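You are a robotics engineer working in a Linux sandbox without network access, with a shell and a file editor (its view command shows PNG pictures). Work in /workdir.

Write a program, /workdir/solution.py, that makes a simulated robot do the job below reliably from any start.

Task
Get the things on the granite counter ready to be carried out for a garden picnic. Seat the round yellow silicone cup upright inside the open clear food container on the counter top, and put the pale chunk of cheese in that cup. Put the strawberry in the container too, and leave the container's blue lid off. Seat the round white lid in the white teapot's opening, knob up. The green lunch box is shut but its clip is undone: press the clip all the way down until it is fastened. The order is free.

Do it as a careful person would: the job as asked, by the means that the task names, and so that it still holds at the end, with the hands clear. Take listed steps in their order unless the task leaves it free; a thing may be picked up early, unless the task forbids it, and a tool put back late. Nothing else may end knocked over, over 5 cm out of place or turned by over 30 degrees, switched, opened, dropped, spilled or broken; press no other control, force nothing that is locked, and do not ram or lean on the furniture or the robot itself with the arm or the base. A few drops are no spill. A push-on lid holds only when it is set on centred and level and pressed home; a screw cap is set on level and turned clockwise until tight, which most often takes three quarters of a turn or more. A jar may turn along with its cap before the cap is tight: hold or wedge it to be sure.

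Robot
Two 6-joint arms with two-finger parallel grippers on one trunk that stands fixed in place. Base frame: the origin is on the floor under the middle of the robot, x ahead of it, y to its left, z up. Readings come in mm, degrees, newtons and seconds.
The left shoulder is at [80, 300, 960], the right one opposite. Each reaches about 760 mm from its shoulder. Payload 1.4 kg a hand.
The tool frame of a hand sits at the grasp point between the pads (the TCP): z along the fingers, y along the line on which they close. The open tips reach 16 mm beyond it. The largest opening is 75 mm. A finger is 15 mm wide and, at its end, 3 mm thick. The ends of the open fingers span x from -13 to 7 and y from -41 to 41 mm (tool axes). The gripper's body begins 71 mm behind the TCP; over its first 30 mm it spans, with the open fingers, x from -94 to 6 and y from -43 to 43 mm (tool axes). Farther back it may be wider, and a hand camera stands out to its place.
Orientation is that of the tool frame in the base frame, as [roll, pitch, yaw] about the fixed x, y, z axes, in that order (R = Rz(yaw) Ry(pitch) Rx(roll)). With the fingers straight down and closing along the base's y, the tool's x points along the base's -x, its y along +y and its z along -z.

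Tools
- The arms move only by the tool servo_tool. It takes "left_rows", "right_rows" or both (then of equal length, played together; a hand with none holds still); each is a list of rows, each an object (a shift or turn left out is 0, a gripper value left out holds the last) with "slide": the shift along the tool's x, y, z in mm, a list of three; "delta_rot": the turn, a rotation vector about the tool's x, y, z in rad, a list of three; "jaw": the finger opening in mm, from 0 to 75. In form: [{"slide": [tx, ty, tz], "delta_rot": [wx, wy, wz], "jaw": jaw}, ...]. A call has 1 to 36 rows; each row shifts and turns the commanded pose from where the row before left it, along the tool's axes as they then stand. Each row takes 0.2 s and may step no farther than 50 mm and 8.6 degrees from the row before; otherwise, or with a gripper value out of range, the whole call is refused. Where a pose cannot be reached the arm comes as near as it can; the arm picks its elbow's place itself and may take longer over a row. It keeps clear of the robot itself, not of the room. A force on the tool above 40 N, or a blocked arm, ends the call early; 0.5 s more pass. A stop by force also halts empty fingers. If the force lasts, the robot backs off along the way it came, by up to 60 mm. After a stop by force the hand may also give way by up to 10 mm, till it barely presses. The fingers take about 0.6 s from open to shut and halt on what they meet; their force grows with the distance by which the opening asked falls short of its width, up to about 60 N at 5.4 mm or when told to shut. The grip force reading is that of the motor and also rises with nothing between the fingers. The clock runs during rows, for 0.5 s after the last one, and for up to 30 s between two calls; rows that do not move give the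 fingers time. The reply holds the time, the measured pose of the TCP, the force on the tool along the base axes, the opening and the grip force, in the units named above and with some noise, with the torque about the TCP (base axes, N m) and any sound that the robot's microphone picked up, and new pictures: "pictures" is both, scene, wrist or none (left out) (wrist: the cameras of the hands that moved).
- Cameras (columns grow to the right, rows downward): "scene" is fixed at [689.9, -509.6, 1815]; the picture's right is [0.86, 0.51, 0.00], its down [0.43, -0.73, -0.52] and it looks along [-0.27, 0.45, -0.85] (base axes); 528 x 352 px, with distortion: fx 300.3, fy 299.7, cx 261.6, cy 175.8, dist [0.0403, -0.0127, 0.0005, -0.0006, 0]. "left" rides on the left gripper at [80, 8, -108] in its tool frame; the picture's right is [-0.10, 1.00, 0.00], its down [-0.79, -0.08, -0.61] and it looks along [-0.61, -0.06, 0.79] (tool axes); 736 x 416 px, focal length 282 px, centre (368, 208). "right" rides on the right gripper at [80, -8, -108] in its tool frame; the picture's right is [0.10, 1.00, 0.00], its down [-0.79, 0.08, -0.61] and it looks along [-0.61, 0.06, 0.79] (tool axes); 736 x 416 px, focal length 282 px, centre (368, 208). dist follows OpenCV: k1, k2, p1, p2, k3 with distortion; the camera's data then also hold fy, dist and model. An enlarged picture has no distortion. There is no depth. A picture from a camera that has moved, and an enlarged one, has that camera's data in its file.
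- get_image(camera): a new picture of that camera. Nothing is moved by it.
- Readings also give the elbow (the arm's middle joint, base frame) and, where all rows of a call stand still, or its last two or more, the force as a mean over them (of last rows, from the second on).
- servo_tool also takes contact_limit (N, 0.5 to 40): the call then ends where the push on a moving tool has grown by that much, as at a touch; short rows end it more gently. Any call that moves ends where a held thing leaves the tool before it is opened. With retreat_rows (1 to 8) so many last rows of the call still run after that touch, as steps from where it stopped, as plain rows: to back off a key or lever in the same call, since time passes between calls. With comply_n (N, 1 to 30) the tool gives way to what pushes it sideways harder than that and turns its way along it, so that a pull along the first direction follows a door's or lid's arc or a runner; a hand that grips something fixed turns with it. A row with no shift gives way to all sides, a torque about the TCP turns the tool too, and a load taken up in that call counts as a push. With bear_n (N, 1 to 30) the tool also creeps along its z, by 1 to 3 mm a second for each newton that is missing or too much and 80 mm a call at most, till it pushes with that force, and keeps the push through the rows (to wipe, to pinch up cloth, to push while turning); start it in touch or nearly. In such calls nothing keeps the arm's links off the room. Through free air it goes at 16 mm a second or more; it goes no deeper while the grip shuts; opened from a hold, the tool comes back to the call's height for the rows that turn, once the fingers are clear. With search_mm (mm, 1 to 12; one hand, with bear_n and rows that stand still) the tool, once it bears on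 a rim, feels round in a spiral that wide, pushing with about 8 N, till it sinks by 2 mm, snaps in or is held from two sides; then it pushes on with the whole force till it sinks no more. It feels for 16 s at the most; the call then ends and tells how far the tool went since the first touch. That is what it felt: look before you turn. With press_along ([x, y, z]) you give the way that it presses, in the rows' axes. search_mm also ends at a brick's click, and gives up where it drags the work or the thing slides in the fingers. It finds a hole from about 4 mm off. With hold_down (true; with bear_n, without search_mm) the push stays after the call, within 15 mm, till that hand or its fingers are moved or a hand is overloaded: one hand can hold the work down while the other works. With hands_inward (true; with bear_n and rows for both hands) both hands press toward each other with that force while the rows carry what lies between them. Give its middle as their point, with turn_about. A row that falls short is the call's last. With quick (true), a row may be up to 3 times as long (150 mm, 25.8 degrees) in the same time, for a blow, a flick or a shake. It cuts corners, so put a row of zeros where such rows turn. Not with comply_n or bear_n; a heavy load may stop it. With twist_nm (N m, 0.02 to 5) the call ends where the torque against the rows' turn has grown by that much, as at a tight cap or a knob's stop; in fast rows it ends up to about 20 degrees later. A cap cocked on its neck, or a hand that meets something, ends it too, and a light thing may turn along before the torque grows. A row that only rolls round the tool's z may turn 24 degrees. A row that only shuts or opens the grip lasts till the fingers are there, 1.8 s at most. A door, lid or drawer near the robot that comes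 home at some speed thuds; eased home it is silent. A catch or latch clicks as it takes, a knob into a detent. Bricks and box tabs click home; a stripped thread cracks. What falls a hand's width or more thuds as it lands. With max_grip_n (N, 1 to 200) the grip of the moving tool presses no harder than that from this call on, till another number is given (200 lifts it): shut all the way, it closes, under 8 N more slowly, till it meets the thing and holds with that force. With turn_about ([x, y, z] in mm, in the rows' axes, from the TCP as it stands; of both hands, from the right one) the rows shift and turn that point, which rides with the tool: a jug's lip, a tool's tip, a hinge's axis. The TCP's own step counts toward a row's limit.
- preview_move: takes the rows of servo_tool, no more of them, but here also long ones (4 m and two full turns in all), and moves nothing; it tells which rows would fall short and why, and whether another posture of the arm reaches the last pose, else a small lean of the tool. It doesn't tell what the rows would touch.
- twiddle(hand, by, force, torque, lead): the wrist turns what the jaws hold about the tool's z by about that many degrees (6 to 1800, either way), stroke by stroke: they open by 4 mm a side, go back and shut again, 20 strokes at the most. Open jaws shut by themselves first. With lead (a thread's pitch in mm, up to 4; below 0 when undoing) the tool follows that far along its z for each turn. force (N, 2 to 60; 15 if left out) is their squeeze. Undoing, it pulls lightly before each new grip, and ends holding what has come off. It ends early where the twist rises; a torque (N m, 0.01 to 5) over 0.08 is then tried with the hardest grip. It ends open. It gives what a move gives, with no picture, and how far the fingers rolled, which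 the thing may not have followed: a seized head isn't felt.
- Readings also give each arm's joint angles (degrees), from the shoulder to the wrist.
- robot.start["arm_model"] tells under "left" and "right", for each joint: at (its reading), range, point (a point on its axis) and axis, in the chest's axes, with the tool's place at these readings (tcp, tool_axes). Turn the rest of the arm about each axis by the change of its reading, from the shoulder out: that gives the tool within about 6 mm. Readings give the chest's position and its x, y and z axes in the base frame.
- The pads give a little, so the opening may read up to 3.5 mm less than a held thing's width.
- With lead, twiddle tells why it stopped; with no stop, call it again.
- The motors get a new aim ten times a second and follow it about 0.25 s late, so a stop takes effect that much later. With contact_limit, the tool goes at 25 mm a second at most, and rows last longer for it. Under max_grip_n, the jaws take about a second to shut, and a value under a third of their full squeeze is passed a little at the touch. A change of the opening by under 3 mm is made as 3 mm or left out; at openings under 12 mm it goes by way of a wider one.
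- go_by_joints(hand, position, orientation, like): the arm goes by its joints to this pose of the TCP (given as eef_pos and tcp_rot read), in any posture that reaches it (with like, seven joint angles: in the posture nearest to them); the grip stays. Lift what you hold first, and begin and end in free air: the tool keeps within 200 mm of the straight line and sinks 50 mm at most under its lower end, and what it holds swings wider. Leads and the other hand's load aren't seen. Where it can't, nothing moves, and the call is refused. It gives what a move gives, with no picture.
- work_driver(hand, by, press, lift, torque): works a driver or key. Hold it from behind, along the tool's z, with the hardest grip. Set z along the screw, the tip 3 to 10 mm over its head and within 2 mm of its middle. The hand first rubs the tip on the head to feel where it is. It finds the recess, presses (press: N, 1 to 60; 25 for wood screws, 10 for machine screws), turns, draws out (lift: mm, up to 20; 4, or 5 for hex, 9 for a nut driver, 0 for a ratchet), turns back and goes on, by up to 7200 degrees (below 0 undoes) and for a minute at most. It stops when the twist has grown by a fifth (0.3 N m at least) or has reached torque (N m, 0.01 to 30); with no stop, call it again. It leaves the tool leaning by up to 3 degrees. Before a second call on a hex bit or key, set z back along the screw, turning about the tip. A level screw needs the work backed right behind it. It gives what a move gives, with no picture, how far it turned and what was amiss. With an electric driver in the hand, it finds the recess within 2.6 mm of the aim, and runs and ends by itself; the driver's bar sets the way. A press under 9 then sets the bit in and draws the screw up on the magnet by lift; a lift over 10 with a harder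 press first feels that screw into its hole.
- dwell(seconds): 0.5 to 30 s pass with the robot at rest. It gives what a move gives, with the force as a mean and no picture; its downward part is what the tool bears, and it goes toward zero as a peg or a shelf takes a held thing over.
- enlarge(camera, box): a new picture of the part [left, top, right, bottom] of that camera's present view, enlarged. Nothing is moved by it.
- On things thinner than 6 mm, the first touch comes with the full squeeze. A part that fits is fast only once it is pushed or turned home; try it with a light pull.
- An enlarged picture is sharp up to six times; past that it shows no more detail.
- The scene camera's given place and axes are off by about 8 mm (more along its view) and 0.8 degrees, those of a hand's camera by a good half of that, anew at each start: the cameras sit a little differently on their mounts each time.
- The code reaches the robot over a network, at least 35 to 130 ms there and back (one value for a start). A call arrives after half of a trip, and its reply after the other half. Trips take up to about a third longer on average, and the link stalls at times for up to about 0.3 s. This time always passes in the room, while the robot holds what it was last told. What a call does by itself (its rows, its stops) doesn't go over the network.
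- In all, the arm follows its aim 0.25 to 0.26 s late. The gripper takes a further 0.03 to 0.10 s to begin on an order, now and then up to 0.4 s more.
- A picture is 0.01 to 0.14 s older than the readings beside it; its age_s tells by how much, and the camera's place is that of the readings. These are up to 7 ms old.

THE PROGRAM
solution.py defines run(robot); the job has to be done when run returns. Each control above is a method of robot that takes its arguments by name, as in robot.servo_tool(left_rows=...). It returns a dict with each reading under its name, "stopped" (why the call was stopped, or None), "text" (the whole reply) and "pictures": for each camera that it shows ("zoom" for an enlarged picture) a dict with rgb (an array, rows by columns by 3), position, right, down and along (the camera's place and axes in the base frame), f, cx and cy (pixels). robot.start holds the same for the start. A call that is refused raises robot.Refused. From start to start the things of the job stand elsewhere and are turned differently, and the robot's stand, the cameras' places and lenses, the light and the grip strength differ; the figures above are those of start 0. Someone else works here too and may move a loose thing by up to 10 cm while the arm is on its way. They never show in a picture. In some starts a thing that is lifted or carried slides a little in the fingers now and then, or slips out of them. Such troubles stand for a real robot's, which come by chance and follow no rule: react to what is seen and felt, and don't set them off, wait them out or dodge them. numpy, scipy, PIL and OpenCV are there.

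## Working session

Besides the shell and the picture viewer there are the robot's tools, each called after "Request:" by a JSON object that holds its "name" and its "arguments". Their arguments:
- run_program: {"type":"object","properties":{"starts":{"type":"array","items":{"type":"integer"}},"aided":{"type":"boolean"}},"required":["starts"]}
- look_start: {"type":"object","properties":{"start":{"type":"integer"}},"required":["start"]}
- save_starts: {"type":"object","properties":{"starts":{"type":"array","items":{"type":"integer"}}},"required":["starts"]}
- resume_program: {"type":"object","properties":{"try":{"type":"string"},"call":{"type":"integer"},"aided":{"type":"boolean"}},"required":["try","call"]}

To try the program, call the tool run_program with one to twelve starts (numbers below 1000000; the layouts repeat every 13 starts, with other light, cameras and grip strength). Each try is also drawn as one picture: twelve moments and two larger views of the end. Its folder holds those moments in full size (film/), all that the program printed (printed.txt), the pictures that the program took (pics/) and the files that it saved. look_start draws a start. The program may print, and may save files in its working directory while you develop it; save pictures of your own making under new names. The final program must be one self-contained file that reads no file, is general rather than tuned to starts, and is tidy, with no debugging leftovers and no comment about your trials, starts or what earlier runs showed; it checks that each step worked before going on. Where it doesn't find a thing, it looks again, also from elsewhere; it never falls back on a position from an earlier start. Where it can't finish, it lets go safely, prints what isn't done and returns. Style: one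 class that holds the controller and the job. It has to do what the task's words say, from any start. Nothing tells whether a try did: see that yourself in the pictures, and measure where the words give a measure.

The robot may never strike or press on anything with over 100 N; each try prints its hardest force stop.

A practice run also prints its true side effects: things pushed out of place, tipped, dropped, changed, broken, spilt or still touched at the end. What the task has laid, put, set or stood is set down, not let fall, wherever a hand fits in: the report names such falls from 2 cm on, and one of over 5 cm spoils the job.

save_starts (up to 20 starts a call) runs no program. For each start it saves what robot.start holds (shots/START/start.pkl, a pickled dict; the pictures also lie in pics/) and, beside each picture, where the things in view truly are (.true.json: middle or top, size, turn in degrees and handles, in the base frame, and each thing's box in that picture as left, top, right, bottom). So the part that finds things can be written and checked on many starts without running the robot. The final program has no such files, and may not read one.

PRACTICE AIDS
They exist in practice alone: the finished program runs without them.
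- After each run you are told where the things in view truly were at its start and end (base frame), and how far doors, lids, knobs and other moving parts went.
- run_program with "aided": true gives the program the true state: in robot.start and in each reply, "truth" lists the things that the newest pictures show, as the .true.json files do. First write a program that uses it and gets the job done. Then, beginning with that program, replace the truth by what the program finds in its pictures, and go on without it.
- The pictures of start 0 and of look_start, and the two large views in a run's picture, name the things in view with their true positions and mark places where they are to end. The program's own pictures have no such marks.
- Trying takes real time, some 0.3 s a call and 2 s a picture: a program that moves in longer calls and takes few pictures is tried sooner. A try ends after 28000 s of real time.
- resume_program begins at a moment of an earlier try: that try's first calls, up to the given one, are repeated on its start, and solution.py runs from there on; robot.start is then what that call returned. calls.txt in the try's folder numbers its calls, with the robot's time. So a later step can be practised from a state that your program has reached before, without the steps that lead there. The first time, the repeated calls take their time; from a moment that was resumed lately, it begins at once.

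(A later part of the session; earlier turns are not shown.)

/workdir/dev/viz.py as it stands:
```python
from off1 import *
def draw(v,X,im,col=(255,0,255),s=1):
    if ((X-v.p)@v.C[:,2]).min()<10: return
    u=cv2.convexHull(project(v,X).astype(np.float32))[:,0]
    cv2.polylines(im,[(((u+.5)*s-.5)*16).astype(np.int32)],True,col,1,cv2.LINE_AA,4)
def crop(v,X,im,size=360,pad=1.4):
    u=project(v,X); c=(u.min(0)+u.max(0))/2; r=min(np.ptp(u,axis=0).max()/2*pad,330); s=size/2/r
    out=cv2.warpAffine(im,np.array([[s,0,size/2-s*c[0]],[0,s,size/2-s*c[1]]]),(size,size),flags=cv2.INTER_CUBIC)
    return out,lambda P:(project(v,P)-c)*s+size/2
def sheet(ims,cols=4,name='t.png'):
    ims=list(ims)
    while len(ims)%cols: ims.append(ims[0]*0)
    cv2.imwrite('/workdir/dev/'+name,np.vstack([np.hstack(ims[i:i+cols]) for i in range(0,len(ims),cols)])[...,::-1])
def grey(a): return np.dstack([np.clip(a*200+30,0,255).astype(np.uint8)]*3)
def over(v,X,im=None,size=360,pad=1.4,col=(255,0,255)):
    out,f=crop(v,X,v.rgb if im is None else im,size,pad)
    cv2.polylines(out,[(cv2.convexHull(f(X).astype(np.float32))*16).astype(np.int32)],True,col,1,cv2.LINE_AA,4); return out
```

```bash
cd /workdir; sed -n 1130,1420p dev/core.py
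```

```text
        def hold(x):
            S, pads = spin(x @ ways[:, 3:6]), np.array([0, 0, 8])
            return pads + S @ (held.place - pads) + x @ ways[:, :3], S @ held.axes

        def hull(x):
            place, axes = hold(x)
            return (thing.hull @ axes.T + place) * [1, 1 - x @ ways[:, 6], 1] @ R.T + p

        x, support, _ = self.fit([view], hull, len(ways), thing.cue, (10, 4))
        was = self.held_at()
        print('   hold', np.round(x @ ways, 2))
        if support > .4:
            held.place, held.axes = hold(x)
        self.debug('in hand', held.name, self.held_at(), support, was, view)

    def put(self, goals, cost, host=None):
        """Set the held thing down at the best of these goals; tells False if their host has moved meanwhile."""
        held, hand, how = self.held, self.held.hand, HANDLING[self.held.name]
        pinch = SimpleNamespace(p=-(held.place @ held.axes)[None], R=held.axes.T[None], out=(held.out @ held.axes)[None],
                                width=np.array([self.gap(hand)]))
        risk = self.stances(hand, held.name, pinch, goals, how.narrow).risk[:, 0] + cost
        if risk.min() > 25:
            raise Trouble(f'there is no room to set the {held.name} down')
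        goal = goals[risk.argmin()].copy()
        anchor = 'container' if host and self.within(host, 'container') else host
        base = self.at.get(anchor)
        over = self.at[host][2] + how.over - goal[2] if host else 30
        print('   put risk', risk.min(), host and (goal[:3] - base[:3]) @ axes_of(base))

        def stance(height):
            R = axes_of(goal) @ held.axes.T
            return self.raised(hand, goal[:3] - R @ held.place, R, height) if height else (goal[:3] - R @ held.place, R)

        self.go(hand, *stance(over + 5))
        for height, lower, within in ((over, .45 * over, 2), (0, 0, 1.2)):
            view = self.look(hand)
            self.check_hold(view)
            if anchor:
                seen, support = self.find([view], anchor, base)
                self.debug('host', anchor, seen, support, base, view)
                if support > .4:
                    goal[:3], moved, base = goal[:3] + seen[:3] - base[:3], abs(seen - base), seen
                    if view.sure:
                        self.note(anchor, seen, [view])
                    if norm(moved[:2]) > 15 or moved[5] > 6:
                        return False
                elif height and self.filled(view, anchor, base) < .3:
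                    raise Trouble(f'the {anchor} is not where it was')
            if height:
                self.reach(hand, *stance(height), 4)
            self.reach(hand, *stance(lower), within, 10)
        self.look(hand); self.debug('down', held.name, self.held_at(), 0, goal)
        self.release(self.at[host][2] + how.rest - TOP if host else 0)
        return True

    def release(self, height):
        """Open the fingers and draw them off the thing, which then rests at this height."""
        held, hand, at = self.held, self.held.hand, self.held_at()
        p, R = self.pose(hand)
        self.held = None
        self.note(held.name, standing(*at[[0, 1, 5]], height))
        self.play(hand, [{'jaw': min(self.gap(hand) + HANDLING[held.name].narrow, 75)}, {}, {}, {}])
        p = p + 22 * R @ held.out
        self.line(hand, *self.raised(hand, p, R, 0), step=8)
        self.line(hand, *self.raised(hand, p, R, 35, 10))

    def slide_container(self, goals, cost):
        """Pinch the container's wall and lead it, barely off the counter, to the best of these goals."""
        plan = self.plan('container', goals, cost, sliding=True)
        print('slide', plan)
        if plan.risk > 25:
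            raise Trouble('there is no room to move the container')
        self.grip('container', plan)
        R = axes_of(plan.goal) @ self.held.axes.T
        self.reach(plan.hand, plan.goal[:3] - R @ self.held.place, R, 2.5, 7)
        self.release(0)
        self.locate('container')

    def recover(self):
        """After trouble: set down what is still in the fingers, and get the hands up."""
        for _ in range(2):
            try:
                if self.held and self.held.name == 'container':
                    self.release(0)
                elif self.held and self.feels_held():
                    spots = self.free_spots(self.held.name, count=6000)
                    self.put(spots, norm(spots[:, :2] - self.held_at()[:2]) / 100)
                elif self.held:
                    self.at[self.held.name], self.held = standing(*self.held_at()[[0, 1, 5]]), None
                for hand in SIDE:
                    p, R = self.pose(hand)
                    if p[2] < TOP + 80:
                        self.line(hand, *self.raised(hand, p, R, TOP + 90 - p[2]), step=12)
                return
            except (Trouble, self.robot.Refused):
                pass
        if self.held:
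            self.release(0)

    # ------------------------------------------------------------ the loose things

    def arrived(self, name):
        """Look whether a thing is as the job wants it."""
        how = HANDLING[name]
        if name == 'lid':
            return self.lid_seated()
        for views in self.views_of(self.at[how.host][:3] + 25 * UP, 190, 62):
            at, support = self.refine(views, 'container', self.at['container'])
            self.debug('check', 'container', at, support)
            if support > .5:
                self.note('container', at)
            if name == 'cheese':
                at = np.r_[self.at['cup'][:3] + how.rest * UP, 0, 0, self.at[name][5]]
                self.debug('check', name, at, 0, None, views[-1])
                if self.filled(views[-1], name, at) > .45:
                    self.note(name, at)
                    return True
                continue
            at, support = self.find(views, name, standing(*self.at[name][[0, 1, 5]], how.rest))
            self.debug('check', name, at, support, None, views[-1])
            if name == 'cup' and at is not None:
                free, better = self.refine(views, name, at, rise=8, tilt=8)
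                self.debug('check free', name, free, better)
                if norm(free[3:5]) > 10 and better > support + .1:
                    at, support = free, better
            if support > .6 - .08 * len(views):
                self.note(name, at)
                return self.within(name, 'container') and not at[3:5].any()
        return False

    def lid_seated(self):
        """Look from the side whether the lid lies level and deep in the teapot's opening."""
        rest = HANDLING['lid'].rest * UP
        for views in self.views_of(self.at['teapot'][:3] + rest + 10 * UP, 200, 20):
            pot, pot_support = self.find(views[-1:], 'teapot', self.at['teapot'])
            seat = np.r_[pot[:3] + rest, 0, 0, 0]
            at, support = self.refine(views[-1:], 'lid', seat, rise=5, tilt=5)
            self.debug('check', 'teapot', pot, pot_support)
            self.debug('check', 'lid', at, support, seat, views[-1])
            if min(support, pot_support) > .35:
                self.note('lid', at + self.at['teapot'] - pot)
                return at[2] - seat[2] < 2.5 and norm(at[3:5]) < 4
        return False

    def draw_container_near(self):
        """Where the container stands too far off to reach into, slide it nearer."""
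        at = self.at['container'].copy()

        def span(poses):
            return np.min([norm(poses[..., :2] - shoulder[:2]) for shoulder in SHOULDER.values()], 0)

        if span(at) > 640:
            spots = self.free_spots('container', (at[5] - 25, at[5] + 25), 600)
            self.home = at if self.home is None else self.home
            self.slide_container(spots, ((span(spots) - 500).clip(0) / 40) ** 2 + norm(spots[:, :2] - at[:2]) / 60)

    def return_container(self):
        """Slide the container back, if it was drawn near."""
        if self.home is None:
            return
        if 'container' in self.doubted:
            self.locate('container')

        def astray():
            off = (self.at['container'] - self.home)[[0, 1, 5]]
            return norm(off[:2]) > 35 or abs((off[2] + 90) % 180 - 90) > 20

        if astray():
            u = self.chance.uniform(-1, 1, (100, 6)) * [15, 15, 0, 0, 0, 10]
            self.home[5] += 180 * round((self.at['container'][5] - self.home[5]) / 180)
            self.slide_container(self.home + u + [0, 0, 2, 0, 0, 0], norm(u) / 20)
        if astray():
            raise Trouble('the container did not follow')

    def bring(self, name):
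        """One go at getting a thing to where the job wants it."""
        host = HANDLING[name].host
        if host in self.doubted or host not in self.at:
            self.locate(host)
        if name in self.doubted and name in self.at and norm(self.at[name][:2] - self.at[host][:2]) < 110 and self.arrived(name):
            return
        if name in self.doubted or name not in self.at:
            self.locate(name)
        if host == 'container' or self.within(host, 'container'):
            self.draw_container_near()
        goals = self.goals(name, 600)
        plan = self.plan(name, *goals)
        print(name, plan)
        if plan.risk > 5:
            risk, spot = self.relay(name, *goals)
            print('relay', risk, spot)
            if risk + 2 < plan.risk:
                self.take(name, self.plan(name, self.turnings(name, spot), 0))
                self.put(self.turnings(name, spot), 0)
                plan = self.plan(name, *goals)
                print(name, plan)
        if plan.risk > 30:
            raise Trouble(f'the {name} cannot be reached')
        self.take(name, plan)
        if not any(self.put(*self.goals(name, 6000), host) for _ in range(3)):
            raise Trouble(f'the {host} keeps moving')
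        if not self.arrived(name):
            raise Trouble(f'the {name} did not stay where it was put')

    # ---------------------------------------------------------------- the clip

    def clip_way(self, R):
        """The tool's places that lead the lower finger from over the open clip into the corner of its thumb tab."""
        x, y, _, _, _, yaw = self.at['box']
        angles, lifts = np.array([[0, 0, 0, 12, 24, 36, 48, 60, 72, 80, 83], [62, 30, 14, 14, 14, 14, 15, 15, 15, 13, 11]])
        tips = np.einsum('nij,nj->ni', turn(1, -angles), np.c_[np.full(11, -22.5), np.zeros(11), lifts]) + [-71.6, 0, 54]
        finger = np.array([3, -np.sign(R[2, 1]) * 37.7, 15.5])
        return tips @ turn(2, yaw % 180 - 90).T + [x, y, TOP] - R @ finger, finger

    def clip_stance(self):
        """The hand and its axes for the clip: one finger presses the tab, the other keeps the box from tipping."""
        choices = []
        for hand in SIDE:
            for side in (1, -1):
                R = aimed(self.at['box'][5] % 180 - 90, 38, 90 * side) @ turn(1, -14.5)
                way = self.clip_way(R)[0]
                axes = np.tile(R, (len(way), 1, 1))
                room = np.minimum(*self.clearance(hand, way, axes, 73, ('box',))).min()
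                q, slack = self.slack(hand, way, axes)
                choices.append((min(slack.min(), 20) + min(room, 20) - abs(q[0, 5] - self.posture(hand)[5]) / 50, hand, R))
        return max(choices, key=lambda choice: choice[0])[1:]

    def fasten_clip(self):
        """One go at the clip: lead its tab down, then press harder and harder till it clicks."""
        if 'box' in self.doubted or 'box' not in self.at:
            self.locate('box')
        hand, R = self.clip_stance()
        self.go(hand, *self.raised(hand, self.clip_way(R)[0][1], R, 25, 10), 73)
        at, support = self.find([self.look(hand)], 'box', self.at['box'])
        self.debug('clip', 'box', at, support)
        if support < .4 or norm(at[:2] - self.at['box'][:2]) > 15:
            raise Trouble('the box is not where it was')
        self.note('box', at)
        way, finger = self.clip_way(R)
        self.line(hand, way[1], R)
        self.follow(hand, *self.order_for(hand, way[2:-2], np.tile(R, (len(way) - 4, 1, 1))))
        for p in way[-2:]:
            self.line(hand, p, R)
        for force in (27, 32, 38):
            if not self.clicks and norm(self.pose(hand)[0] - way[-1]) < 14:
                self.press(hand, finger, turn(2, at[5] % 180 - 90) @ [.33, 0, -1], force)
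                print('   press', force, self.pose(hand)[0] - way[-1], self.clicks)
        self.line(hand, way[-1] + [-8, 0, 40], R)
        if not self.clicks:
            raise Trouble('it did not click')

    def press(self, hand, point, direction, force):
        """Push with a force at a point of the tool for a moment, by asking the soft joints to go beyond it and back."""
        q = self.posture(hand)
        p, R = links(hand, q + np.vstack([np.zeros(6), np.eye(6) * .1]))[4:]
        spots = p + R @ point
        strain = np.degrees((spots[1:] - spots[0]) @ direction / np.radians(100) / STIFFNESS)
        forces = np.r_[np.linspace(0, 23, 7), 23, force, force, force, np.linspace(23, 0, 7)]
        with suppress(Trouble):
            self.play(hand, self.rows(*links(hand, q + np.outer(forces, strain))[4:]), quick=True)

    # ----------------------------------------------------------------- the job

    def insist(self, things, step, goes):
        """Try a step till it works; gives what was wrong the last time if it never does."""
        for _ in range(goes):
            try:
                return step()
            except (Trouble, self.robot.Refused) as trouble:
                reason = str(trouble)
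            print('TROUBLE', reason)
            self.recover()
            self.doubted.update(things)
        return reason

    def do_job(self, steps='lid berry cup cheese back clip'):
        undone = {}
        for name in ('lid', 'berry', 'cup', 'cheese'):
            if name in steps:
                undone[name] = self.insist((name, HANDLING[name].host), lambda: self.bring(name), 6)
                self.mark(name)
        undone['back'] = self.insist(('container',), self.return_container, 3)
        if 'clip' in steps:
            self.clicks = 0
            undone['clip'] = self.insist(('box',), self.fasten_clip, 4)
        for hand in SIDE:
            self.park(hand)
        print('RESULT', undone)
```

Request:
{"name": "run_program", "arguments": {"starts": [0,9], "aided": true}}

```text
start 0: the program ran to its end; ended at 228 s after 157 calls; force stops 0; side effects: none; picture: runs/028_start0/film.png
truly, at the start (base frame, mm): muffin cup middle [577.0, 217.0, 930.0], turned -76.0 degrees; food container middle [566.0, 98.0, 943.0], turned -165.0 degrees; parmesan chunk middle [406.0, 77.0, 927.0], turned -130.0 degrees; strawberry middle [430.0, 295.0, 928.0], turned 155.0 degrees; teapot lid middle [408.0, -32.0, 934.0], turned -101.0 degrees; teapot middle [615.0, -295.0, 973.0], turned 179.0 degrees; lunch box clip middle [489.0, 383.0, 976.0], turned to 90.0 degrees (shut 0.0, open 90.0); dishwasher start button middle [376.0, -325.0, 835.0], slid to -0.0 (shut 0.0, open 3.0); lunch box middle [576.0, 383.0, 936.0], turned -90.0 degrees; lunch box lid middle [577.0, 385.0, 982.0], turned to -0.0 degrees (shut 0.0, open 105.0); narrow cabinet drawer middle [581.0, 387.0, 775.0], slid to 0.0 (shut 0.0, open 400.0); dishwasher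 door middle [405.0, -122.0, 489.0], turned to 0.0 degrees (shut 0.0, open 88.0)
truly, at the end (base frame, mm): muffin cup middle [586.0, 112.0, 934.0], turned -59.0 degrees; food container middle [566.0, 97.0, 943.0], turned -166.0 degrees; parmesan chunk middle [586.0, 112.0, 950.0], turned -128.0 degrees; strawberry middle [543.0, 91.0, 932.0], turned 174.0 degrees; teapot lid middle [613.0, -293.0, 1043.0], turned -136.0 degrees; teapot middle [615.0, -295.0, 973.0], turned 179.0 degrees; lunch box clip middle [502.0, 383.0, 949.0], turned to 0.0 degrees (shut 0.0, open 90.0); lunch box lid middle [579.0, 385.0, 982.0], turned to -0.0 degrees (shut 0.0, open 105.0); lunch box middle [578.0, 383.0, 936.0], turned -90.0 degrees
truly, parts that move: lunch box clip turns from 0 (shut) to 90 (open) degrees: 90 at the start, -0 to 90 on the way, 0 at the end; dishwasher start button slides from 0 (shut) to 3 (open) mm: -0 at the start, -0 to -0 on the way, -0 at the end; lunch box lid turns from 0 (shut) to 105 (open) degrees: -0 at the start, -0 to -0 on the way, -0 at the end; narrow cabinet drawer slides from 0 (shut) to 400 (open) mm: 0 at the start, 0 to 0 on the way, 0 at the end; dishwasher door turns from 0 (shut) to 88 (open) degrees: 0 at the start, 0 to 0 on the way, 0 at the end; garbage disposal switch turns from -24 (shut) to 24 (open) degrees: -24 at the start, -24 to -24 on the way, -24 at the end; toaster cancel button slides from 0 (shut) to 3 (open) mm: -0 at the start, -0 to -0 on the way, -0 at the end
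  77. 927.] -130.0 0
 [121] look left 238 moved [ 0.  -0.   0.4] at [408.9  79.8 958.5] tilt 39
   take cheese [414.4  76.2 927. ] [ 0.  0. 50.] d [ 0.5 -0.7  0. ] sup 0.73 fill 0.73 TRUE [406.  77. 927.] -130.0 0
 [124] look left 130 moved [-0.2 -1.  -0.5] at [410.4  79.2 937.3] tilt 39
   take cheese [415.7  76.8 927. ] [ 0.  0. 55.] d [1.3 0.6 0. ] sup 0.67 fill 0.71 TRUE [406.  77. 927.] -130.0 0
   shut cheese gap 37.7 3.0 TRUE [406.  77. 927.] -131.0 0
 [128] look left 266 moved [ 0.1  0.8 -0.3] at [410.6  78.7 966.5] tilt 39
   hold [-0.4  0.  -0.3  0.   2.   0.   0. ]
   in hand cheese [414.9  75.1 956.8] [ 1.4  1.3 54.5] d [-0.4  0.3  0.5] sup 0.66 fill 0.78 gap 37.7 3.2 TRUE [406.  77. 957.] -131.0 0
   put risk 1.342083602754046 [25.7  8.6 27.4]
 [130] look left 299 moved [-0.5 -0.9  0.6] at [ 587.9  112.7 1025.9] tilt 41
   hold [0.1 0.  0.1 0.  0.6 0.  0. ]
   in hand cheese [ 593.1  110.  1016.2] [ 5.9 -2.8 56.7] d [-0.1  0.1 -0.1] sup 0.65 fill 0.81 gap 37.7 3.6 TRUE [ 584.  110. 1017.] -129.0 6
   host container [573.3  97.1 942.8] [ 0.   0.  14.3] d [ 0.1 -1.6  0. ] sup 0.80 fill 0.62 gap 37.7 3.6 TRUE [566.  97. 943.] -166.0 0
 [136] look left 330 moved [ 0.1  1.1 -1. ] at [590.7 114.6 981.4] tilt 40
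   hold [ 0.4  0.   0.3  0.  -1.9  0.   0. ]
   in hand cheese [595.8 112.1 971.1] [ 5.3 -3.4 56.5] d [ 0.4 -0.2 -0.5] sup 0.64 fill 0.81 gap 37.7 3.4 TRUE [587. 113. 972.] -129.0 6
   host container [572.9  98.4 942.8] [ 0.  0. 13.] d [-0.4  1.3  0. ] sup 0.80 fill 0.73 gap 37.7 3.4 TRUE [566.  97. 943.] -166.0 0
 [141] look left 349 moved [0.3 0.4 0.5] at [592.3 114.2 962.8] tilt 38
   down cheese [597.2 111.8 952.4] [ 6.3 -2.1 56.5] d [ 2.1 -0.2 -1.9] sup 0.00 gap 37.7 3.7 TRUE [588. 113. 953.] -129.0 6
 [146] look left 315 moved [-0.6  1.5 -0.4] at [ 555.   106.6 1002.7] tilt 26
   check container [573.2  98.2 942.8] [ 0.   0.  13.8] d [ 0.3 -0.3  0. ] sup 0.78 TRUE [566.  97. 943.] -166.0 0
   check cheese [594.4 112.4 948. ] [ 0.   0.  57.3] d [-3.3 -1.   0. ] sup 0.00 fill 0.94 TRUE [586. 112. 950.] -128.0 9
mark cheese call 146
 [148] look left 176 moved [-0.4 -1.  -0.3] at [ 507.2  377.3 1065.5] tilt 39
   clip box [586.2 383.  950.6] [ 0.   0.  90.1] d [-0.1 -0.2  0. ] sup 0.74 TRUE [576. 383. 936.] -90.0 0
   press 27 [1.1 0.5 0.1] 0
   press 32 [ 2.2  0.4 -0.3] 0
 [155] !! None ['heard: click'] [3.1 0.8 1.2]
   press 38 [ 3.5  0.5 -0.6] 1
RESULT {'lid': None, 'berry': None, 'cup': None, 'cheese': None, 'back': None, 'clip': None}

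start 9: the program ran to its end; ended at 324 s after 210 calls; force stops 0; side effects: strawberry broken; picture: runs/028_start9/film.png
truly, at the start (base frame, mm): muffin cup middle [601.0, 95.0, 930.0], turned 75.0 degrees; food container middle [575.0, -25.0, 943.0], turned -179.0 degrees; parmesan chunk middle [550.0, -133.0, 927.0], turned 112.0 degrees; strawberry middle [470.0, 9.0, 928.0], turned -108.0 degrees; teapot lid middle [497.0, -267.0, 934.0], turned 44.0 degrees; teapot middle [787.0, -275.0, 973.0], turned -67.0 degrees; lunch box clip middle [539.0, 260.0, 976.0], turned to 90.0 degrees (shut 0.0, open 90.0); dishwasher start button middle [426.0, -275.0, 835.0], slid to -0.0 (shut 0.0, open 3.0); lunch box middle [626.0, 260.0, 936.0], turned -90.0 degrees; lunch box lid middle [627.0, 262.0, 982.0], turned to -0.0 degrees (shut 0.0, open 105.0); narrow cabinet drawer middle [631.0, 437.0, 775.0], slid to 0.0 (shut 0.0, open 400.0)
truly, at the end (base frame, mm): muffin cup middle [598.0, -29.0, 934.0], turned 76.0 degrees; food container middle [587.0, -18.0, 943.0], turned 180.0 degrees; parmesan chunk middle [597.0, -28.0, 950.0], turned 89.0 degrees; strawberry middle [556.0, -18.0, 932.0], turned -134.0 degrees; teapot lid middle [497.0, -267.0, 934.0], turned 44.0 degrees; teapot middle [787.0, -275.0, 973.0], turned -67.0 degrees; lunch box clip middle [557.0, 260.0, 949.0], turned to 0.0 degrees (shut 0.0, open 90.0); dishwasher start button middle [426.0, -275.0, 835.0], slid to -0.0 (shut 0.0, open 3.0); lunch box lid middle [634.0, 262.0, 982.0], turned to -0.0 degrees (shut 0.0, open 105.0); lunch box middle [633.0, 260.0, 936.0], turned -90.0 degrees
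truly, parts that move: lunch box clip turns from 0 (shut) to 90 (open) degrees: 90 at the start, -0 to 90 on the way, 0 at the end; dishwasher start button slides from 0 (shut) to 3 (open) mm: -0 at the start, -0 to -0 on the way, -0 at the end; lunch box lid turns from 0 (shut) to 105 (open) degrees: -0 at the start, -0 to -0 on the way, -0 at the end; narrow cabinet drawer slides from 0 (shut) to 400 (open) mm: 0 at the start, 0 to 0 on the way, 0 at the end; garbage disposal switch turns from -24 (shut) to 24 (open) degrees: -24 at the start, -24 to -24 on the way, -24 at the end; dishwasher door turns from 0 (shut) to 88 (open) degrees: 0 at the start, 0 to 0 on the way, 0 at the end
.3] tilt 45
   take cheese [ 554.7 -132.3  927. ] [  0.    0.  113.9] d [1.  0.9 0. ] sup 0.74 fill 0.78 TRUE [ 550. -133.  927.] 112.0 0
   shut cheese gap 37.6 6.4 TRUE [ 550. -133.  927.] 112.0 0
 [181] look right 333 moved [ 0.   0.3 -1.2] at [ 549.1 -135.   961. ] tilt 44
   hold [-1.4  0.  -1.   0.   1.9  0.   0. ]
   in hand cheese [ 554.2 -132.8  951.3] [ -1.    3.  114.1] d [-0.3 -0.1  1.7] sup 0.82 fill 0.83 gap 37.6 6.4 TRUE [ 550. -133.  951.] 112.0 1
   put risk 1.4755132341515433 [ 8.2 -9.8 28.3]
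 [183] look right 257 moved [0.6 0.3 0.5] at [ 590.8  -25.4 1031.4] tilt 50
   hold [0.7 0.  0.5 0.  2.5 0.  0. ]
   in hand cheese [ 597.2  -25.7 1021.5] [-1.6 -0.8 91.7] d [-0.8 -0.  -0.9] sup 0.76 fill 0.85 gap 37.6 6.9 TRUE [ 594.  -26. 1022.] 90.0 6
   host container [589.7 -18.3 942.8] [ 0.  0. -1.] d [ 0.9 -0.6  0. ] sup 0.84 fill 0.59 gap 37.6 6.9 TRUE [587. -18. 943.] 180.0 0
 [189] look right 219 moved [ 0.2 -0.  -0.4] at [591.2 -27.4 986.2] tilt 51
   hold [-0.7  0.  -0.5  0.  -0.7  0.   0. ]
   in hand cheese [597.9 -27.8 977.3] [-2.2 -2.6 91.2] d [0.2 0.  0.9] sup 0.82 fill 0.93 gap 37.6 6.7 TRUE [595. -28. 977.] 89.0 7
   host container [589.3 -17.5 942.8] [0.  0.  0.2] d [-0.4  0.8  0. ] sup 0.86 fill 0.86 gap 37.6 6.7 TRUE [587. -18. 943.] 180.0 0
 [193] look right 225 moved [ 0.4 -0.6  0.5] at [590.7 -26.8 965.9] tilt 50
   down cheese [597.3 -27.3 956.9] [-2.3 -1.8 90.8] d [ 0.2 -0.5  1.6] sup 0.00 gap 37.6 6.4 TRUE [594. -28. 957.] 89.0 6
 [198] look right 355 moved [-0.   1.  -0.5] at [ 561.5  -64.8 1030.5] tilt 31
   check container [588.3 -18.2 942.8] [0.  0.  0.3] d [-1.  -0.8  0. ] sup 0.84 TRUE [587. -18. 943.] 180.0 0
   check cheese [598.9 -27.4 948. ] [ 0.   0.  90.9] d [2.3 1.1 0. ] sup 0.00 fill 0.93 TRUE [597. -28. 950.] 89.0 8
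mark cheese call 198
 [201] look left 241 moved [-0.1  2.2  0.8] at [ 544.1  267.7 1072.3] tilt 40
   clip box [628.6 261.1 950.6] [ 0.   0.  90.7] d [-0. -0.  0.] sup 0.70 TRUE [626. 260. 936.] -90.0 0
   press 27 [0.9 0.2 1.5] 0
 [207] !! stopped in row 11 (left hand): the arm was blocked (hand on something outside); the commanded pose is now the measured one [-1.8 -0.1  0.7]
   press 32 [5.  0.  0.6] 0
 [208] !! stopped in row 11 (left hand): the arm was blocked (hand on something outside); the commanded pose is now the measured one [-6.4  0.2  2.7]
   press 38 [6.9 0.1 0.7] 1
RESULT {'lid': 'the lid is not where it was', 'berry': None, 'cup': None, 'cheese': None, 'back': None, 'clip': None}
```

```bash
cd /workdir; cut -c1-200 runs/028_start9/printed.txt | sed -n 1,150p
```

```text
mark surveyed call 32
{'box': array([628.6, 261.1,  90.7]), 'cup': array([601.4,  95.8,   0. ]), 'berry': array([471.4,   6.6,   0. ]), 'cheese': array([ 553.1, -133.5,  112.4]), 'teapot': array([ 793., -276.,  291.]), 'li
lid namespace(risk=np.float64(3.3865839982630774), hand='right', pinch=np.int64(32), yaw=np.float64(340.0), goal=array([ 793. , -276. , 1024.5,   -0. ,   -0. ,    2.9]))
 [34] look right 372 moved [-1.5  0.4 -2.6] at [ 486.8 -264.6 1022.8] tilt 49
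   take lid [ 501.5 -268.6  934. ] [  0.   0. 340.] d [ 0.  -0.2  0. ] sup 0.45 fill 0.91 TRUE [ 497. -267.  934.] 44.0 0
 [37] look right False moved [0. 0. 0.] at [ 496.3 -266.4  974.2] tilt 80
   take lid [ 507.4 -251.4  939.1] [  0.   0. 340.] d [ 5.8 17.3  5.1] sup 0.07 fill 0.42 TRUE [ 497. -267.  934.] 44.0 0
TROUBLE the lid is not where it was
 [40] look right 238 moved [-0.7  0.6  0.6] at [ 684.2 -231.4 1027.3] tilt 54
   locate teapot [ 792.7 -276.1  972.9] [  0.   0. 291.] d [-0.2 -0.1  0. ] sup 0.80 TRUE [ 787. -275.  973.] -67.0 0
 [42] look right 249 moved [-0.  -2.2 -0.3] at [ 425.3 -225.4 1034.3] tilt 38
   locate lid [ 501.4 -268.5  934. ] [0. 0. 0.] d [-0.1 -0.   0. ] sup 0.88 TRUE [ 497. -267.  934.] 44.0 0
lid namespace(risk=np.float64(3.2164469900283086), hand='right', pinch=np.int64(33), yaw=np.float64(160.0), goal=array([ 792.7, -276.1, 1024.5,   -0. ,    0. , -177.3]))
 [44] look right 373 moved [-0.2  1.7  0.2] at [ 483.9 -262.7 1025.7] tilt 49
   take lid [ 501.6 -268.5  934. ] [  0.   0. 160.] d [ 0.3 -0.1  0. ] sup 0.45 fill 0.92 TRUE [ 497. -267.  934.] 44.0 0
 [47] look right False moved [0. 0. 0.] at [ 496.6 -266.6  975. ] tilt 80
   take lid [ 526.3 -278.3  937.9] [  0.   0. 160.] d [24.7 -9.8  3.9] sup 0.11 fill 0.34 TRUE [ 497. -267.  934.] 44.0 0
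 [51] look right False moved [0. 0. 0.] at [ 496.1 -266.7  950.3] tilt 80
   take lid [ 510.1 -268.6  931.5] [  0.   0. 160.] d [ 8.4 -0.  -2.5] sup 0.01 fill 0.27 TRUE [ 497. -267.  934.] 44.0 0
TROUBLE the lid is not where it was
 [54] look right 234 moved [ 0.   0.5 -0.1] at [ 685.9 -232.6 1026.8] tilt 53
   locate teapot [ 792.9 -276.2  972.9] [  0.   0. 291.] d [ 0.2 -0.   0. ] sup 0.79 TRUE [ 787. -275.  973.] -67.0 0
 [56] look right 249 moved [ 0.2 -0.9 -0.4] at [ 423.2 -223.2 1035.9] tilt 38
   locate lid [ 501.4 -268.4  934. ] [0. 0. 0.] d [0.  0.1 0. ] sup 0.88 TRUE [ 497. -267.  934.] 44.0 0
lid namespace(risk=np.float64(3.2382426043986285), hand='right', pinch=np.int64(32), yaw=np.float64(340.0), goal=array([ 792.9, -276.2, 1024.5,   -0. ,   -0. ,    3. ]))
 [58] look right 376 moved [-0.4  1.4  0.1] at [ 485.7 -262.5 1026.2] tilt 49
   take lid [ 501.7 -268.6  934. ] [  0.   0. 340.] d [ 0.4 -0.3  0. ] sup 0.45 fill 0.92 TRUE [ 497. -267.  934.] 44.0 0
 [61] look right False moved [0. 0. 0.] at [ 496.1 -266.7  973.1] tilt 80
   take lid [ 547.  -286.5  943.1] [  0.   0. 340.] d [ 45.3 -17.8   9.1] sup 0.17 fill 0.46 TRUE [ 497. -267.  934.] 44.0 0
 [63] look right False moved [0. 0. 0.] at [ 495.5 -266.6  951.6] tilt 80
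   take lid [ 489.3 -269.6  934.8] [  0.   0. 340.] d [-12.5  -1.    0.8] sup 0.14 fill 0.10 TRUE [ 497. -267.  934.] 44.0 0
TROUBLE the lid is not where it was
 [66] look right 229 moved [0.1 0.1 0.4] at [ 685.6 -232.4 1027.5] tilt 54
   locate teapot [ 792.8 -276.1  972.9] [  0.   0. 291.] d [-0.1  0.   0. ] sup 0.80 TRUE [ 787. -275.  973.] -67.0 0
 [68] look right 248 moved [ 0.2 -0.9 -0. ] at [ 424.  -224.4 1035.3] tilt 38
   locate lid [ 501.3 -268.4  934. ] [0. 0. 0.] d [-0.  0.  0.] sup 0.84 TRUE [ 497. -267.  934.] 44.0 0
lid namespace(risk=np.float64(3.2359484287708495), hand='right', pinch=np.int64(33), yaw=np.float64(160.0), goal=array([ 792.8, -276.1, 1024.5,   -0. ,   -0. , -176.9]))
 [70] look right 374 moved [-0.1  1.3  0. ] at [ 485.7 -263.3 1027.5] tilt 49
   take lid [ 501.9 -268.7  934. ] [  0.   0. 160.] d [ 0.5 -0.3  0. ] sup 0.45 fill 0.91 TRUE [ 497. -267.  934.] 44.0 0
 [73] look right False moved [0. 0. 0.] at [ 496.2 -266.9  971.9] tilt 79
   take lid [ 512.5 -249.6  940.3] [  0.   0. 160.] d [10.6 19.   6.3] sup 0.12 fill 0.45 TRUE [ 497. -267.  934.] 44.0 0
 [75] look right False moved [0. 0. 0.] at [ 496.4 -266.6  952.4] tilt 80
   take lid [ 459.5 -255.9  916.2] [  0.   0. 160.] d [-42.3  12.7 -17.8] sup 0.11 fill 0.02 TRUE [ 497. -267.  934.] 44.0 0
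TROUBLE the lid is not where it was
 [78] look right 233 moved [-0.1  0.4  0. ] at [ 686.  -232.5 1026.8] tilt 54
   locate teapot [ 792.8 -276.1  972.9] [  0.   0. 291.] d [-0.  0.  0.] sup 0.77 TRUE [ 787. -275.  973.] -67.0 0
 [80] look right 247 moved [ 0.3 -0.5  0.1] at [ 422.9 -222.8 1035.3] tilt 38
   locate lid [ 501.3 -268.4  934. ] [0. 0. 0.] d [ 0.  -0.1  0. ] sup 0.86 TRUE [ 497. -267.  934.] 44.0 0
lid namespace(risk=np.float64(3.2698838063813573), hand='right', pinch=np.int64(32), yaw=np.float64(340.0), goal=array([ 792.8, -276.1, 1024.5,   -0. ,    0. ,    2.7]))
 [82] look right 380 moved [-0.   0.8  0.2] at [ 486.7 -263.5 1028.5] tilt 49
   take lid [ 501.8 -268.7  934. ] [  0.   0. 340.] d [ 0.5 -0.3  0. ] sup 0.44 fill 0.92 TRUE [ 497. -267.  934.] 44.0 0
 [85] look right False moved [0. 0. 0.] at [ 496.5 -266.9  973.9] tilt 80
   take lid [ 545.  -285.3  943. ] [  0.   0. 340.] d [ 43.2 -16.6   9. ] sup 0.14 fill 0.52 TRUE [ 497. -267.  934.] 44.0 0
 [87] look right False moved [0. 0. 0.] at [ 496.1 -267.   951.3] tilt 79
   take lid [ 487.1 -268.   933.2] [  0.   0. 340.] d [-14.8   0.7  -0.8] sup 0.12 fill 0.19 TRUE [ 497. -267.  934.] 44.0 0
TROUBLE the lid is not where it was
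 [90] look right 233 moved [0.1 0.2 0.2] at [ 685.5 -232.3 1029. ] tilt 54
   locate teapot [ 792.9 -276.1  972.9] [  0.   0. 291.] d [0.1 0.  0. ] sup 0.76 TRUE [ 787. -275.  973.] -67.0 0
 [92] look right 242 moved [ 0.2 -0.6  0.1] at [ 423.4 -221.8 1035.5] tilt 38
   locate lid [ 501.4 -268.4  934. ] [0. 0. 0.] d [0.1 0.1 0. ] sup 0.86 TRUE [ 497. -267.  934.] 44.0 0
lid namespace(risk=np.float64(3.2602909710132915), hand='right', pinch=np.int64(33), yaw=np.float64(160.0), goal=array([ 792.9, -276.1, 1024.5,   -0. ,    0. , -176.8]))
 [94] look right 375 moved [-0.3  0.7  0.2] at [ 485.2 -264.9 1027. ] tilt 49
   take lid [ 501.8 -268.7  934. ] [  0.   0. 160.] d [ 0.4 -0.3  0. ] sup 0.44 fill 0.91 TRUE [ 497. -267.  934.] 44.0 0
 [97] look right False moved [0. 0. 0.] at [ 497.2 -266.5  974. ] tilt 80
   take lid [ 527.  -278.   937.7] [  0.   0. 160.] d [25.3 -9.3  3.7] sup 0.13 fill 0.39 TRUE [ 497. -267.  934.] 44.0 0
 [102] look right False moved [0. 0. 0.] at [ 495.5 -267.2  950.5] tilt 80
   take lid [ 493.4 -275.3  939.3] [  0.   0. 160.] d [-8.4 -6.6  5.3] sup 0.08 fill 0.05 TRUE [ 497. -267.  934.] 44.0 0
TROUBLE the lid is not where it was
mark lid call 103
berry namespace(risk=np.float64(3.350424006742525), hand='right', pinch=np.int64(15), yaw=np.float64(210.0), goal=array([ 550.1,  -16.5,  923.9,    7.3,    7.1, -164.6]))
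 [105] look right 355 moved [1.7 0.1 0.7] at [ 463.2    0.1 1023.4] tilt 36
   take berry [471.    6.1 925.6] [  0.   0. 210.] d [-0.4 -0.5  0. ] sup 0.58 fill 0.83 TRUE [470.   9. 928.] -108.0 23
 [108] look right 384 moved [-1.4  1.5 -0.3] at [463.6   5.7 957.1] tilt 34
   take berry [471.2   6.3 925.6] [  0.   0. 210.] d [0.2 0.2 0. ] sup 0.53 fill 0.93 TRUE [470.   9. 928.] -108.0 23
 [111] look right 192 moved [-0.2  0.1 -0.3] at [466.    4.4 936.8] tilt 35
   take berry [471.    6.2 925.6] [  0.   0. 210.] d [-0.2 -0.1  0. ] sup 0.30 fill 0.93 TRUE [470.   9. 928.] -108.0 23
   shut berry gap 22.8 19.7 TRUE [470.   8. 928.] -110.0 23
 [115] look right 359 moved [ 0.4 -0.4 -0.4] at [467.6   1.8 960.4] tilt 34
   hold [-1.4  0.  -1.   0.   0.   0.   0. ]
   in hand berry [472.2   4.4 949.1] [  -0.7    0.5 -150.1] d [0. 0. 0.] sup 0.36 fill 0.85 gap 19.9 5.5 TRUE [470.   7. 954.] -110.0 24
   put risk 3.2115558067275467 [-25.6   5.4  18. ]
 [117] look right 268 moved [-0.6  0.6 -0.4] at [ 544.7  -19.9 1023.9] tilt 38
   hold [-1.2  0.  -0.9  0.   0.   0.   0. ]
   in hand berry [ 551.2  -18.8 1014.5] [   3.8   -3.3 -176.2] d [ 0.4 -0.1  1.5] sup 0.50 fill 0.92 gap 19.9 5.6 TRUE [ 548.  -17. 1018.] -136.0 19
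   host container [578.  -25.5 942.8] [0.  0.  0.9] d [ 0.9 -0.4  0. ] sup 0.82 fill 0.93 gap 19.9 5.6 TRUE [575. -25. 943.] -179.0 0
 [124] look right 257 moved [0.3 0.  0.7] at [546.3 -23.3 977.9] tilt 36
   hold [-0.7  0.  -0.5  0.   0.   0.   0. ]
   in hand berry [552.7 -22.5 969.1] [   2.5   -1.4 -176.7] d [ 0.2 -0.   0.8] sup 0.60 fill 0.90 gap 19.9 5.3 TRUE [549. -21. 972.] -136.0 20
   host container [577.8 -24.9 942.8] [0.  0.  2.4] d [-0.2  0.6  0. ] sup 0.84 fill 0.92 gap 19.9 5.3 TRUE [575. -25. 943.] -179.0 0
 [128] look right 286 moved [ 0.2 -0.7 -1. ] at [545.6 -23.4 950.6] tilt 36
   down berry [551.9 -22.7 941.7] [   2.3   -1.  -177. ] d [ 0.2 -1.6 -1.8] sup 0.00 gap 19.9 5.6 TRUE [549. -21. 945.] -136.0 21
 [133] look right 336 moved [-0.1 -0.2 -0.2] at [ 550.2  -79.7 1025.9] tilt 32
   check container [575.4 -24.7 942.8] [0.  0.  1.2] d [-2.4  0.2  0. ] sup 0.88 TRUE [574. -25. 943.] -179.0 0
   check berry [551.1 -20.8 928.6] [   0.     0.  -178.2] d [1.3 0.7 0. ] sup 0.39 fill 0.45 TRUE [549. -22. 932.] -137.0 22
 [136] look left 291 moved [-0.6 -0.8 -0.6] at [ 511.8   13.5 1030.9] tilt 32
   check container [575.5 -24.6 942.8] [0.  0.  1.4] d [0.1 0.1 0. ] sup 0.86 TRUE [574. -25. 943.] -179.0 0
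   check berry [550.9 -25.  928.6] [   0.     0.  -177.9] d [ 1.  -3.4  0. ] sup 0.41 fill 0.32 TRUE [549. -22. 932.] -137.0 22
 [139] look right 240 moved [ 0.  -0.9  0.1] at [ 517.7  -53.4 1042.7] tilt 24
   check container [575.5 -24.7 942.8] [0.  0.  1.5] d [ 0.  -0.1  0. ] sup 0.80 TRUE [574. -25. 943.] -179.0 0
   check berry [551.  -23.6 928.6] [   0.     0.  -177.8] d [ 1.1 -1.9  0. ] sup 0.38 fill 0.57 TRUE [549. -22. 932.] -137.0 22
mark berry call 139
cup namespace(risk=np.float64(3.034621417699756), hand='left', pinch=np.int64(17), yaw=np.float64(220.0), goal=array([ 598. ,  -21.3,  930.3,   -0.8,   -0.9, -150.7]))
 [142] look left 336 moved [-0.6  1.4 -0.5] at [ 558.1   81.8 1030.5] tilt 44
   take cup [601.2  95.9 929.2] [  0.   0. 220.] d [-0.1  0.1  0. ] sup 0.99 fill 0.95 TRUE [601.  95. 930.] 75.0 0
 [147] look left 318 moved [ 0.4 -0.1 -0.9] at [568.4  71.7 970.7] tilt 44
   take cup [601.   95.9 929.2] [  0.   0. 220.] d [-0.2  0.   0. ] sup 0.82 fill 0.93 TRUE [601.  95. 930.] 75.0 0
 [151] look left 282 moved [-0.6 -1.8  0.5] at [572.   75.3 949.4] tilt 44
   take cup [601.   95.9 929.2] [  0.   0. 220.] d [-0.1  0.   0. ] sup 0.81 fill 0.93 TRUE [601.  95. 930.] 75.0 0
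   shut cup gap 2.5 6.8 TRUE [603.  91. 932.] 68.0 3
 [155] look left 256 moved [ 0.1  0.6 -0.2] at [572.5  76.2 975.2] tilt 44
   hold [-2.5  0.  -1.9  0.   8.1  0.   0.2]
   in hand cup [597.9  97.9 958.1] [   6.     5.4 -136.9] d [-4.2  2.9  3.5] sup 0.90 fill 0.74 gap 2.5 7.6 TRUE [602.  92. 955.] 68.0 3
   put risk 2.390692659464057 [17.  3. 16.]
 [157] look left 327 moved [ 0.6  0.  -0.1] at [ 571.2  -41.  1037.7] tilt 52
   hold [0.1 0.  0.1 0.  0.  0.  0.2]
   in hand cup [ 595.2  -19.  1018.7] [  -4.1    0.9 -129.5] d [ 0.   0.1 -0.2] sup 0.93 fill 0.73 gap 2.5 7.2 TRUE [ 598.  -25. 1017.] 75.0 8
   host container [576.1 -23.7 942.8] [0.  0.  1.6] d [0.6 1.  0. ] sup 0.00 fill 0.94 gap 2.5 7.2 TRUE [574. -25. 943.] -179.0 0
 [160] look left 253 moved [0.7 0.8 0.5] at [571.6 -42.8 990.8] tilt 48
   hold [-0.   0.  -0.   0.   0.3  0.   0.2]
   in hand cup [594.3 -19.8 971.5] [  -1.8    4.  -128.7] d [-0.1  0.1  0. ] sup 0.89 fill 0.74 gap 2.5 7.5 TRUE [598. -25. 969.] 76.0 5
   host container [575.9 -24.6 942.8] [ 0.   0.  -0.4] d [0.5 0.1 0. ] sup 0.87 fill 0.61 gap 2.5 7.5 TRUE [574. -25. 943.] -179.0 0
 [165] look left 191 moved [-0.2 -0.4 -0.9] at [569.4 -43.7 962. ] tilt 48
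   down cup [592.2 -20.9 942.5] [  -1.9    4.4 -129.2] d [-1.8 -0.2 -2.7] sup 0.00 gap 2.5 7.3 TRUE [596. -26. 941.] 75.0 4
 [170] look left 270 moved [0.4 0.3 0.4] at [ 507.9   -4.2 1035.4] tilt 34
   check container [588.8 -17.7 942.8] [0.  0.  0.1] d [12.9  6.9  0. ] sup 0.89 TRUE [587. -18. 943.] 180.0 0
   check cup [599.5 -26.9 932.2] [   0.     0.  -128.7] d [ -4.4 -12.6   0. ] sup 0.98 fill 0.91 TRUE [597. -27. 934.] 75.0 0
   check free cup [599.3 -26.9 932.6] [  -0.5   -0.5 -128.7] d [ -4.4 -12.6   0.4] sup 0.96 TRUE [597. -27. 934.] 75.0 0
mark cup call 170
cheese namespace(risk=np.float64(1.7330876699207245), hand='right', pinch=np.int64(54), yaw=np.float64(112.36432916620618), goal=array([599.3, -27.2, 940.8,  -1.8,  -2.1,  93.4]))
 [173] look right 273 moved [ 0.5 -1.   1.1] at [ 540.4 -140.6 1022.7] tilt 45
   take cheese [ 553.4 -133.6  927. ] [  0.    0.  112.6] d [ 0.3 -0.   0. ] sup 0.74 fill 0.83 TRUE [ 550. -133.  927.] 112.0 0
 [175] look right 310 moved [-0.1 -0.6 -0. ] at [ 549.9 -135.9  962. ] tilt 45
   take cheese [ 553.7 -133.2  927. ] [  0.    0.  112.5] d [0.3 0.3 0. ] sup 0.73 fill 0.88 TRUE [ 550. -133.  927.] 112.0 0
 [177] look right 224 moved [ 0.3 -0.2  0.3] at [ 549.9 -135.7  938.3] tilt 45
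   take cheese [ 554.7 -132.3  927. ] [  0.    0.  113.9] d [1.  0.9 0. ] sup 0.74 fill 0.78 TRUE [ 550. -133.  927.] 112.0 0
   shut cheese gap 37.6 6.4 TRUE [ 550. -133.  927.] 112.0 0
 [181] look right 333 moved [ 0.   0.3 -1.2] at [ 549.1 -135.   961. ] tilt 44
   hold [-1.4  0.  -1.   0.   1.9  0.   0. ]
   in hand cheese [ 554.2 -132.8  951.3] [ -1.    3.  114.1] d [-0.3 -0.1  1.7] sup 0.82 fill 0.83 gap 37.6 6.4 TRUE [ 550. -133.  951.] 112.0 1
   put risk 1.4755132341515433 [ 8.2 -9.8 28.3]
 [183] look right 257 moved [0.6 0.3 0.5] at [ 590.8  -25.4 1031.4] tilt 50
   hold [0.7 0.  0.5 0.  2.5 0.  0. ]
   in hand cheese [ 597.2  -25.7 1021.5] [-1.6 -0.8 91.7] d [-0.8 -0.  -0.9] sup 0.76 fill 0.85 gap 37.6 6.9 TRUE [ 594.  -26. 1022.] 90.0 6
   host container [589.7 -18.3 942.8] [ 0.  0. -1.] d [ 0.9 -0.6  0. ] sup 0.84 fill 0.59 gap 37.6 6.9 TRUE [587. -18. 943.] 180.0 0
 [189] look right 219 moved [ 0.2 -0.  -0.4] at [591.2 -27.4 986.2] tilt 51
   hold [-0.7  0.  -0.5  0.  -0.7  0.   0. ]
   in hand cheese [597.9 -27.8 977.3] [-2.2 -2.6 91.2] d [0.2 0.  0.9] sup 0.82 fill 0.93 gap 37.6 6.7 TRUE [595. -28. 977.] 89.0 7
   host container [589.3 -17.5 942.8] [0.  0.  0.2] d [-0.4  0.8  0. ] sup 0.86 fill 0.86 gap 37.6 6.7 TRUE [587. -18. 943.] 180.0 0
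 [193] look right 225 moved [ 0.4 -0.6  0.5] at [590.7 -26.8 965.9] tilt 50
   down cheese [597.3 -27.3 956.9] [-2.3 -1.8 90.8] d [ 0.2 -0.5  1.6] sup 0.00 gap 37.6 6.4 TRUE [594. -28. 957.] 89.0 6
```

```bash
cd /workdir; cat dev/showlog.py dev/v1.py; python dev/showlog.py 028_start9 110 115; python dev/showlog.py 028_start9 165 169; grep -n "shut" runs/028_start0/printed.txt; python dev/v1.py 028_start9 34 47 51 111
```

```text
import pickle,sys,numpy as np
sys.path.insert(0,'/workdir/dev')
np.set_printoptions(suppress=True,precision=1,linewidth=220)
V,L=pickle.load(open(f'/workdir/runs/{sys.argv[1]}/log.pkl','rb')); a,b=int(sys.argv[2]),int(sys.argv[3])
for n,name,kw,r in L:
    if not a<=n<=b: continue
    ex=[l[:110] for l in r['text'].split('\n') if not any(l.startswith(w) for w in ('t:','left','right','chest','stops so','taken'))]
    h='left' if 'left_rows' in kw else 'right' if 'right_rows' in kw else None
    if h: print(n,h[0],len(kw[h+'_rows']),np.array(r[h+'_eef_pos']),np.delete(r[h+'_joint angles'],2),'F',np.array(r[h+'_force']),r[h+'_finger_gap'],r[h+'_gripper_force'],*ex)
    else: print(n,name,kw.get('camera',''),*ex)
from viz import *
V,L=pickle.load(open(f'../runs/{sys.argv[1]}/log.pkl','rb'))
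ns=list(map(int,sys.argv[2:]))
ims=[]
for d in V:
    if d['n'] in ns:
        im=d['rgb'][0:300,168:568].copy(); cv2.putText(im,str(d['n']),(4,16),0,.6,(255,0,0),2); ims.append(im)
sheet(ims,4)
110 r 1 [466.3  14.5 947.4] [39.  28.5 82.2 30.2 94.6  3.3] F [-0.3 -0.2  1.6] 52.0 0.1
111 get_image right
112 r 2 [468.5  12.8 944.8] [38.7 28.9 82.2 30.  94.6  3. ] F [-1.8 -1.3  0. ] 22.8 19.7
113 r 3 [467.3  12.3 957.2] [38.7 28.8 79.1 33.7 94.7  3. ] F [-4.2 -3.8 -2.8] 19.9 6.4
114 r 1 [467.7  12.  971.2] [38.7 28.8 76.  37.  94.7  3.1] F [-4.6 -3.2 -3.7] 19.9 5.5
115 get_image right
165 get_image left
166 l 4 [569.5 -45.6 961.2] [ 38.1  48.3  51.9  32.1 101.  -13.5] F [ 0.7 -0.5 -2.1] 12.6 0.0
167 l 3 [565.4 -49.7 980.2] [ 38.7  48.3  47.8  35.9 101.4 -13.5] F [-0.2  1.7 -2.6] 12.6 0.1
168 l 3 [ 557.   -45.6 1024.7] [ 39.   47.   40.3  43.9 101.9 -13. ] F [-0.9  2.1 -3. ] 12.6 0.1
169 l 14 [ 508.2   -2.  1035.4] [ 44.6  39.1  50.9  62.1 110.7 -89.3] F [ 0.3  1.  -2.3] 12.6 0.2
10:   shut lid gap 18.9 30.0 TRUE [408. -32. 934.] -101.0 0
36:   shut berry gap 27.5 3.6 TRUE [430. 295. 928.] 155.0 23
62:   shut cup gap 2.7 4.8 TRUE [576. 216. 930.] -75.0 1
89:   shut cheese gap 37.7 3.0 TRUE [406.  77. 927.] -131.0 0Traceback (most recent call last):
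  File "/workdir/dev/v1.py", line 2, in <module>
    V,L=pickle.load(open(f'../runs/{sys.argv[1]}/log.pkl','rb'))
                    ~~~~^^^^^^^^^^^^^^^^^^^^^^^^^^^^^^^^^^^^^^^
FileNotFoundError: [Errno 2] No such file or directory: '../runs/028_start9/log.pkl'
```

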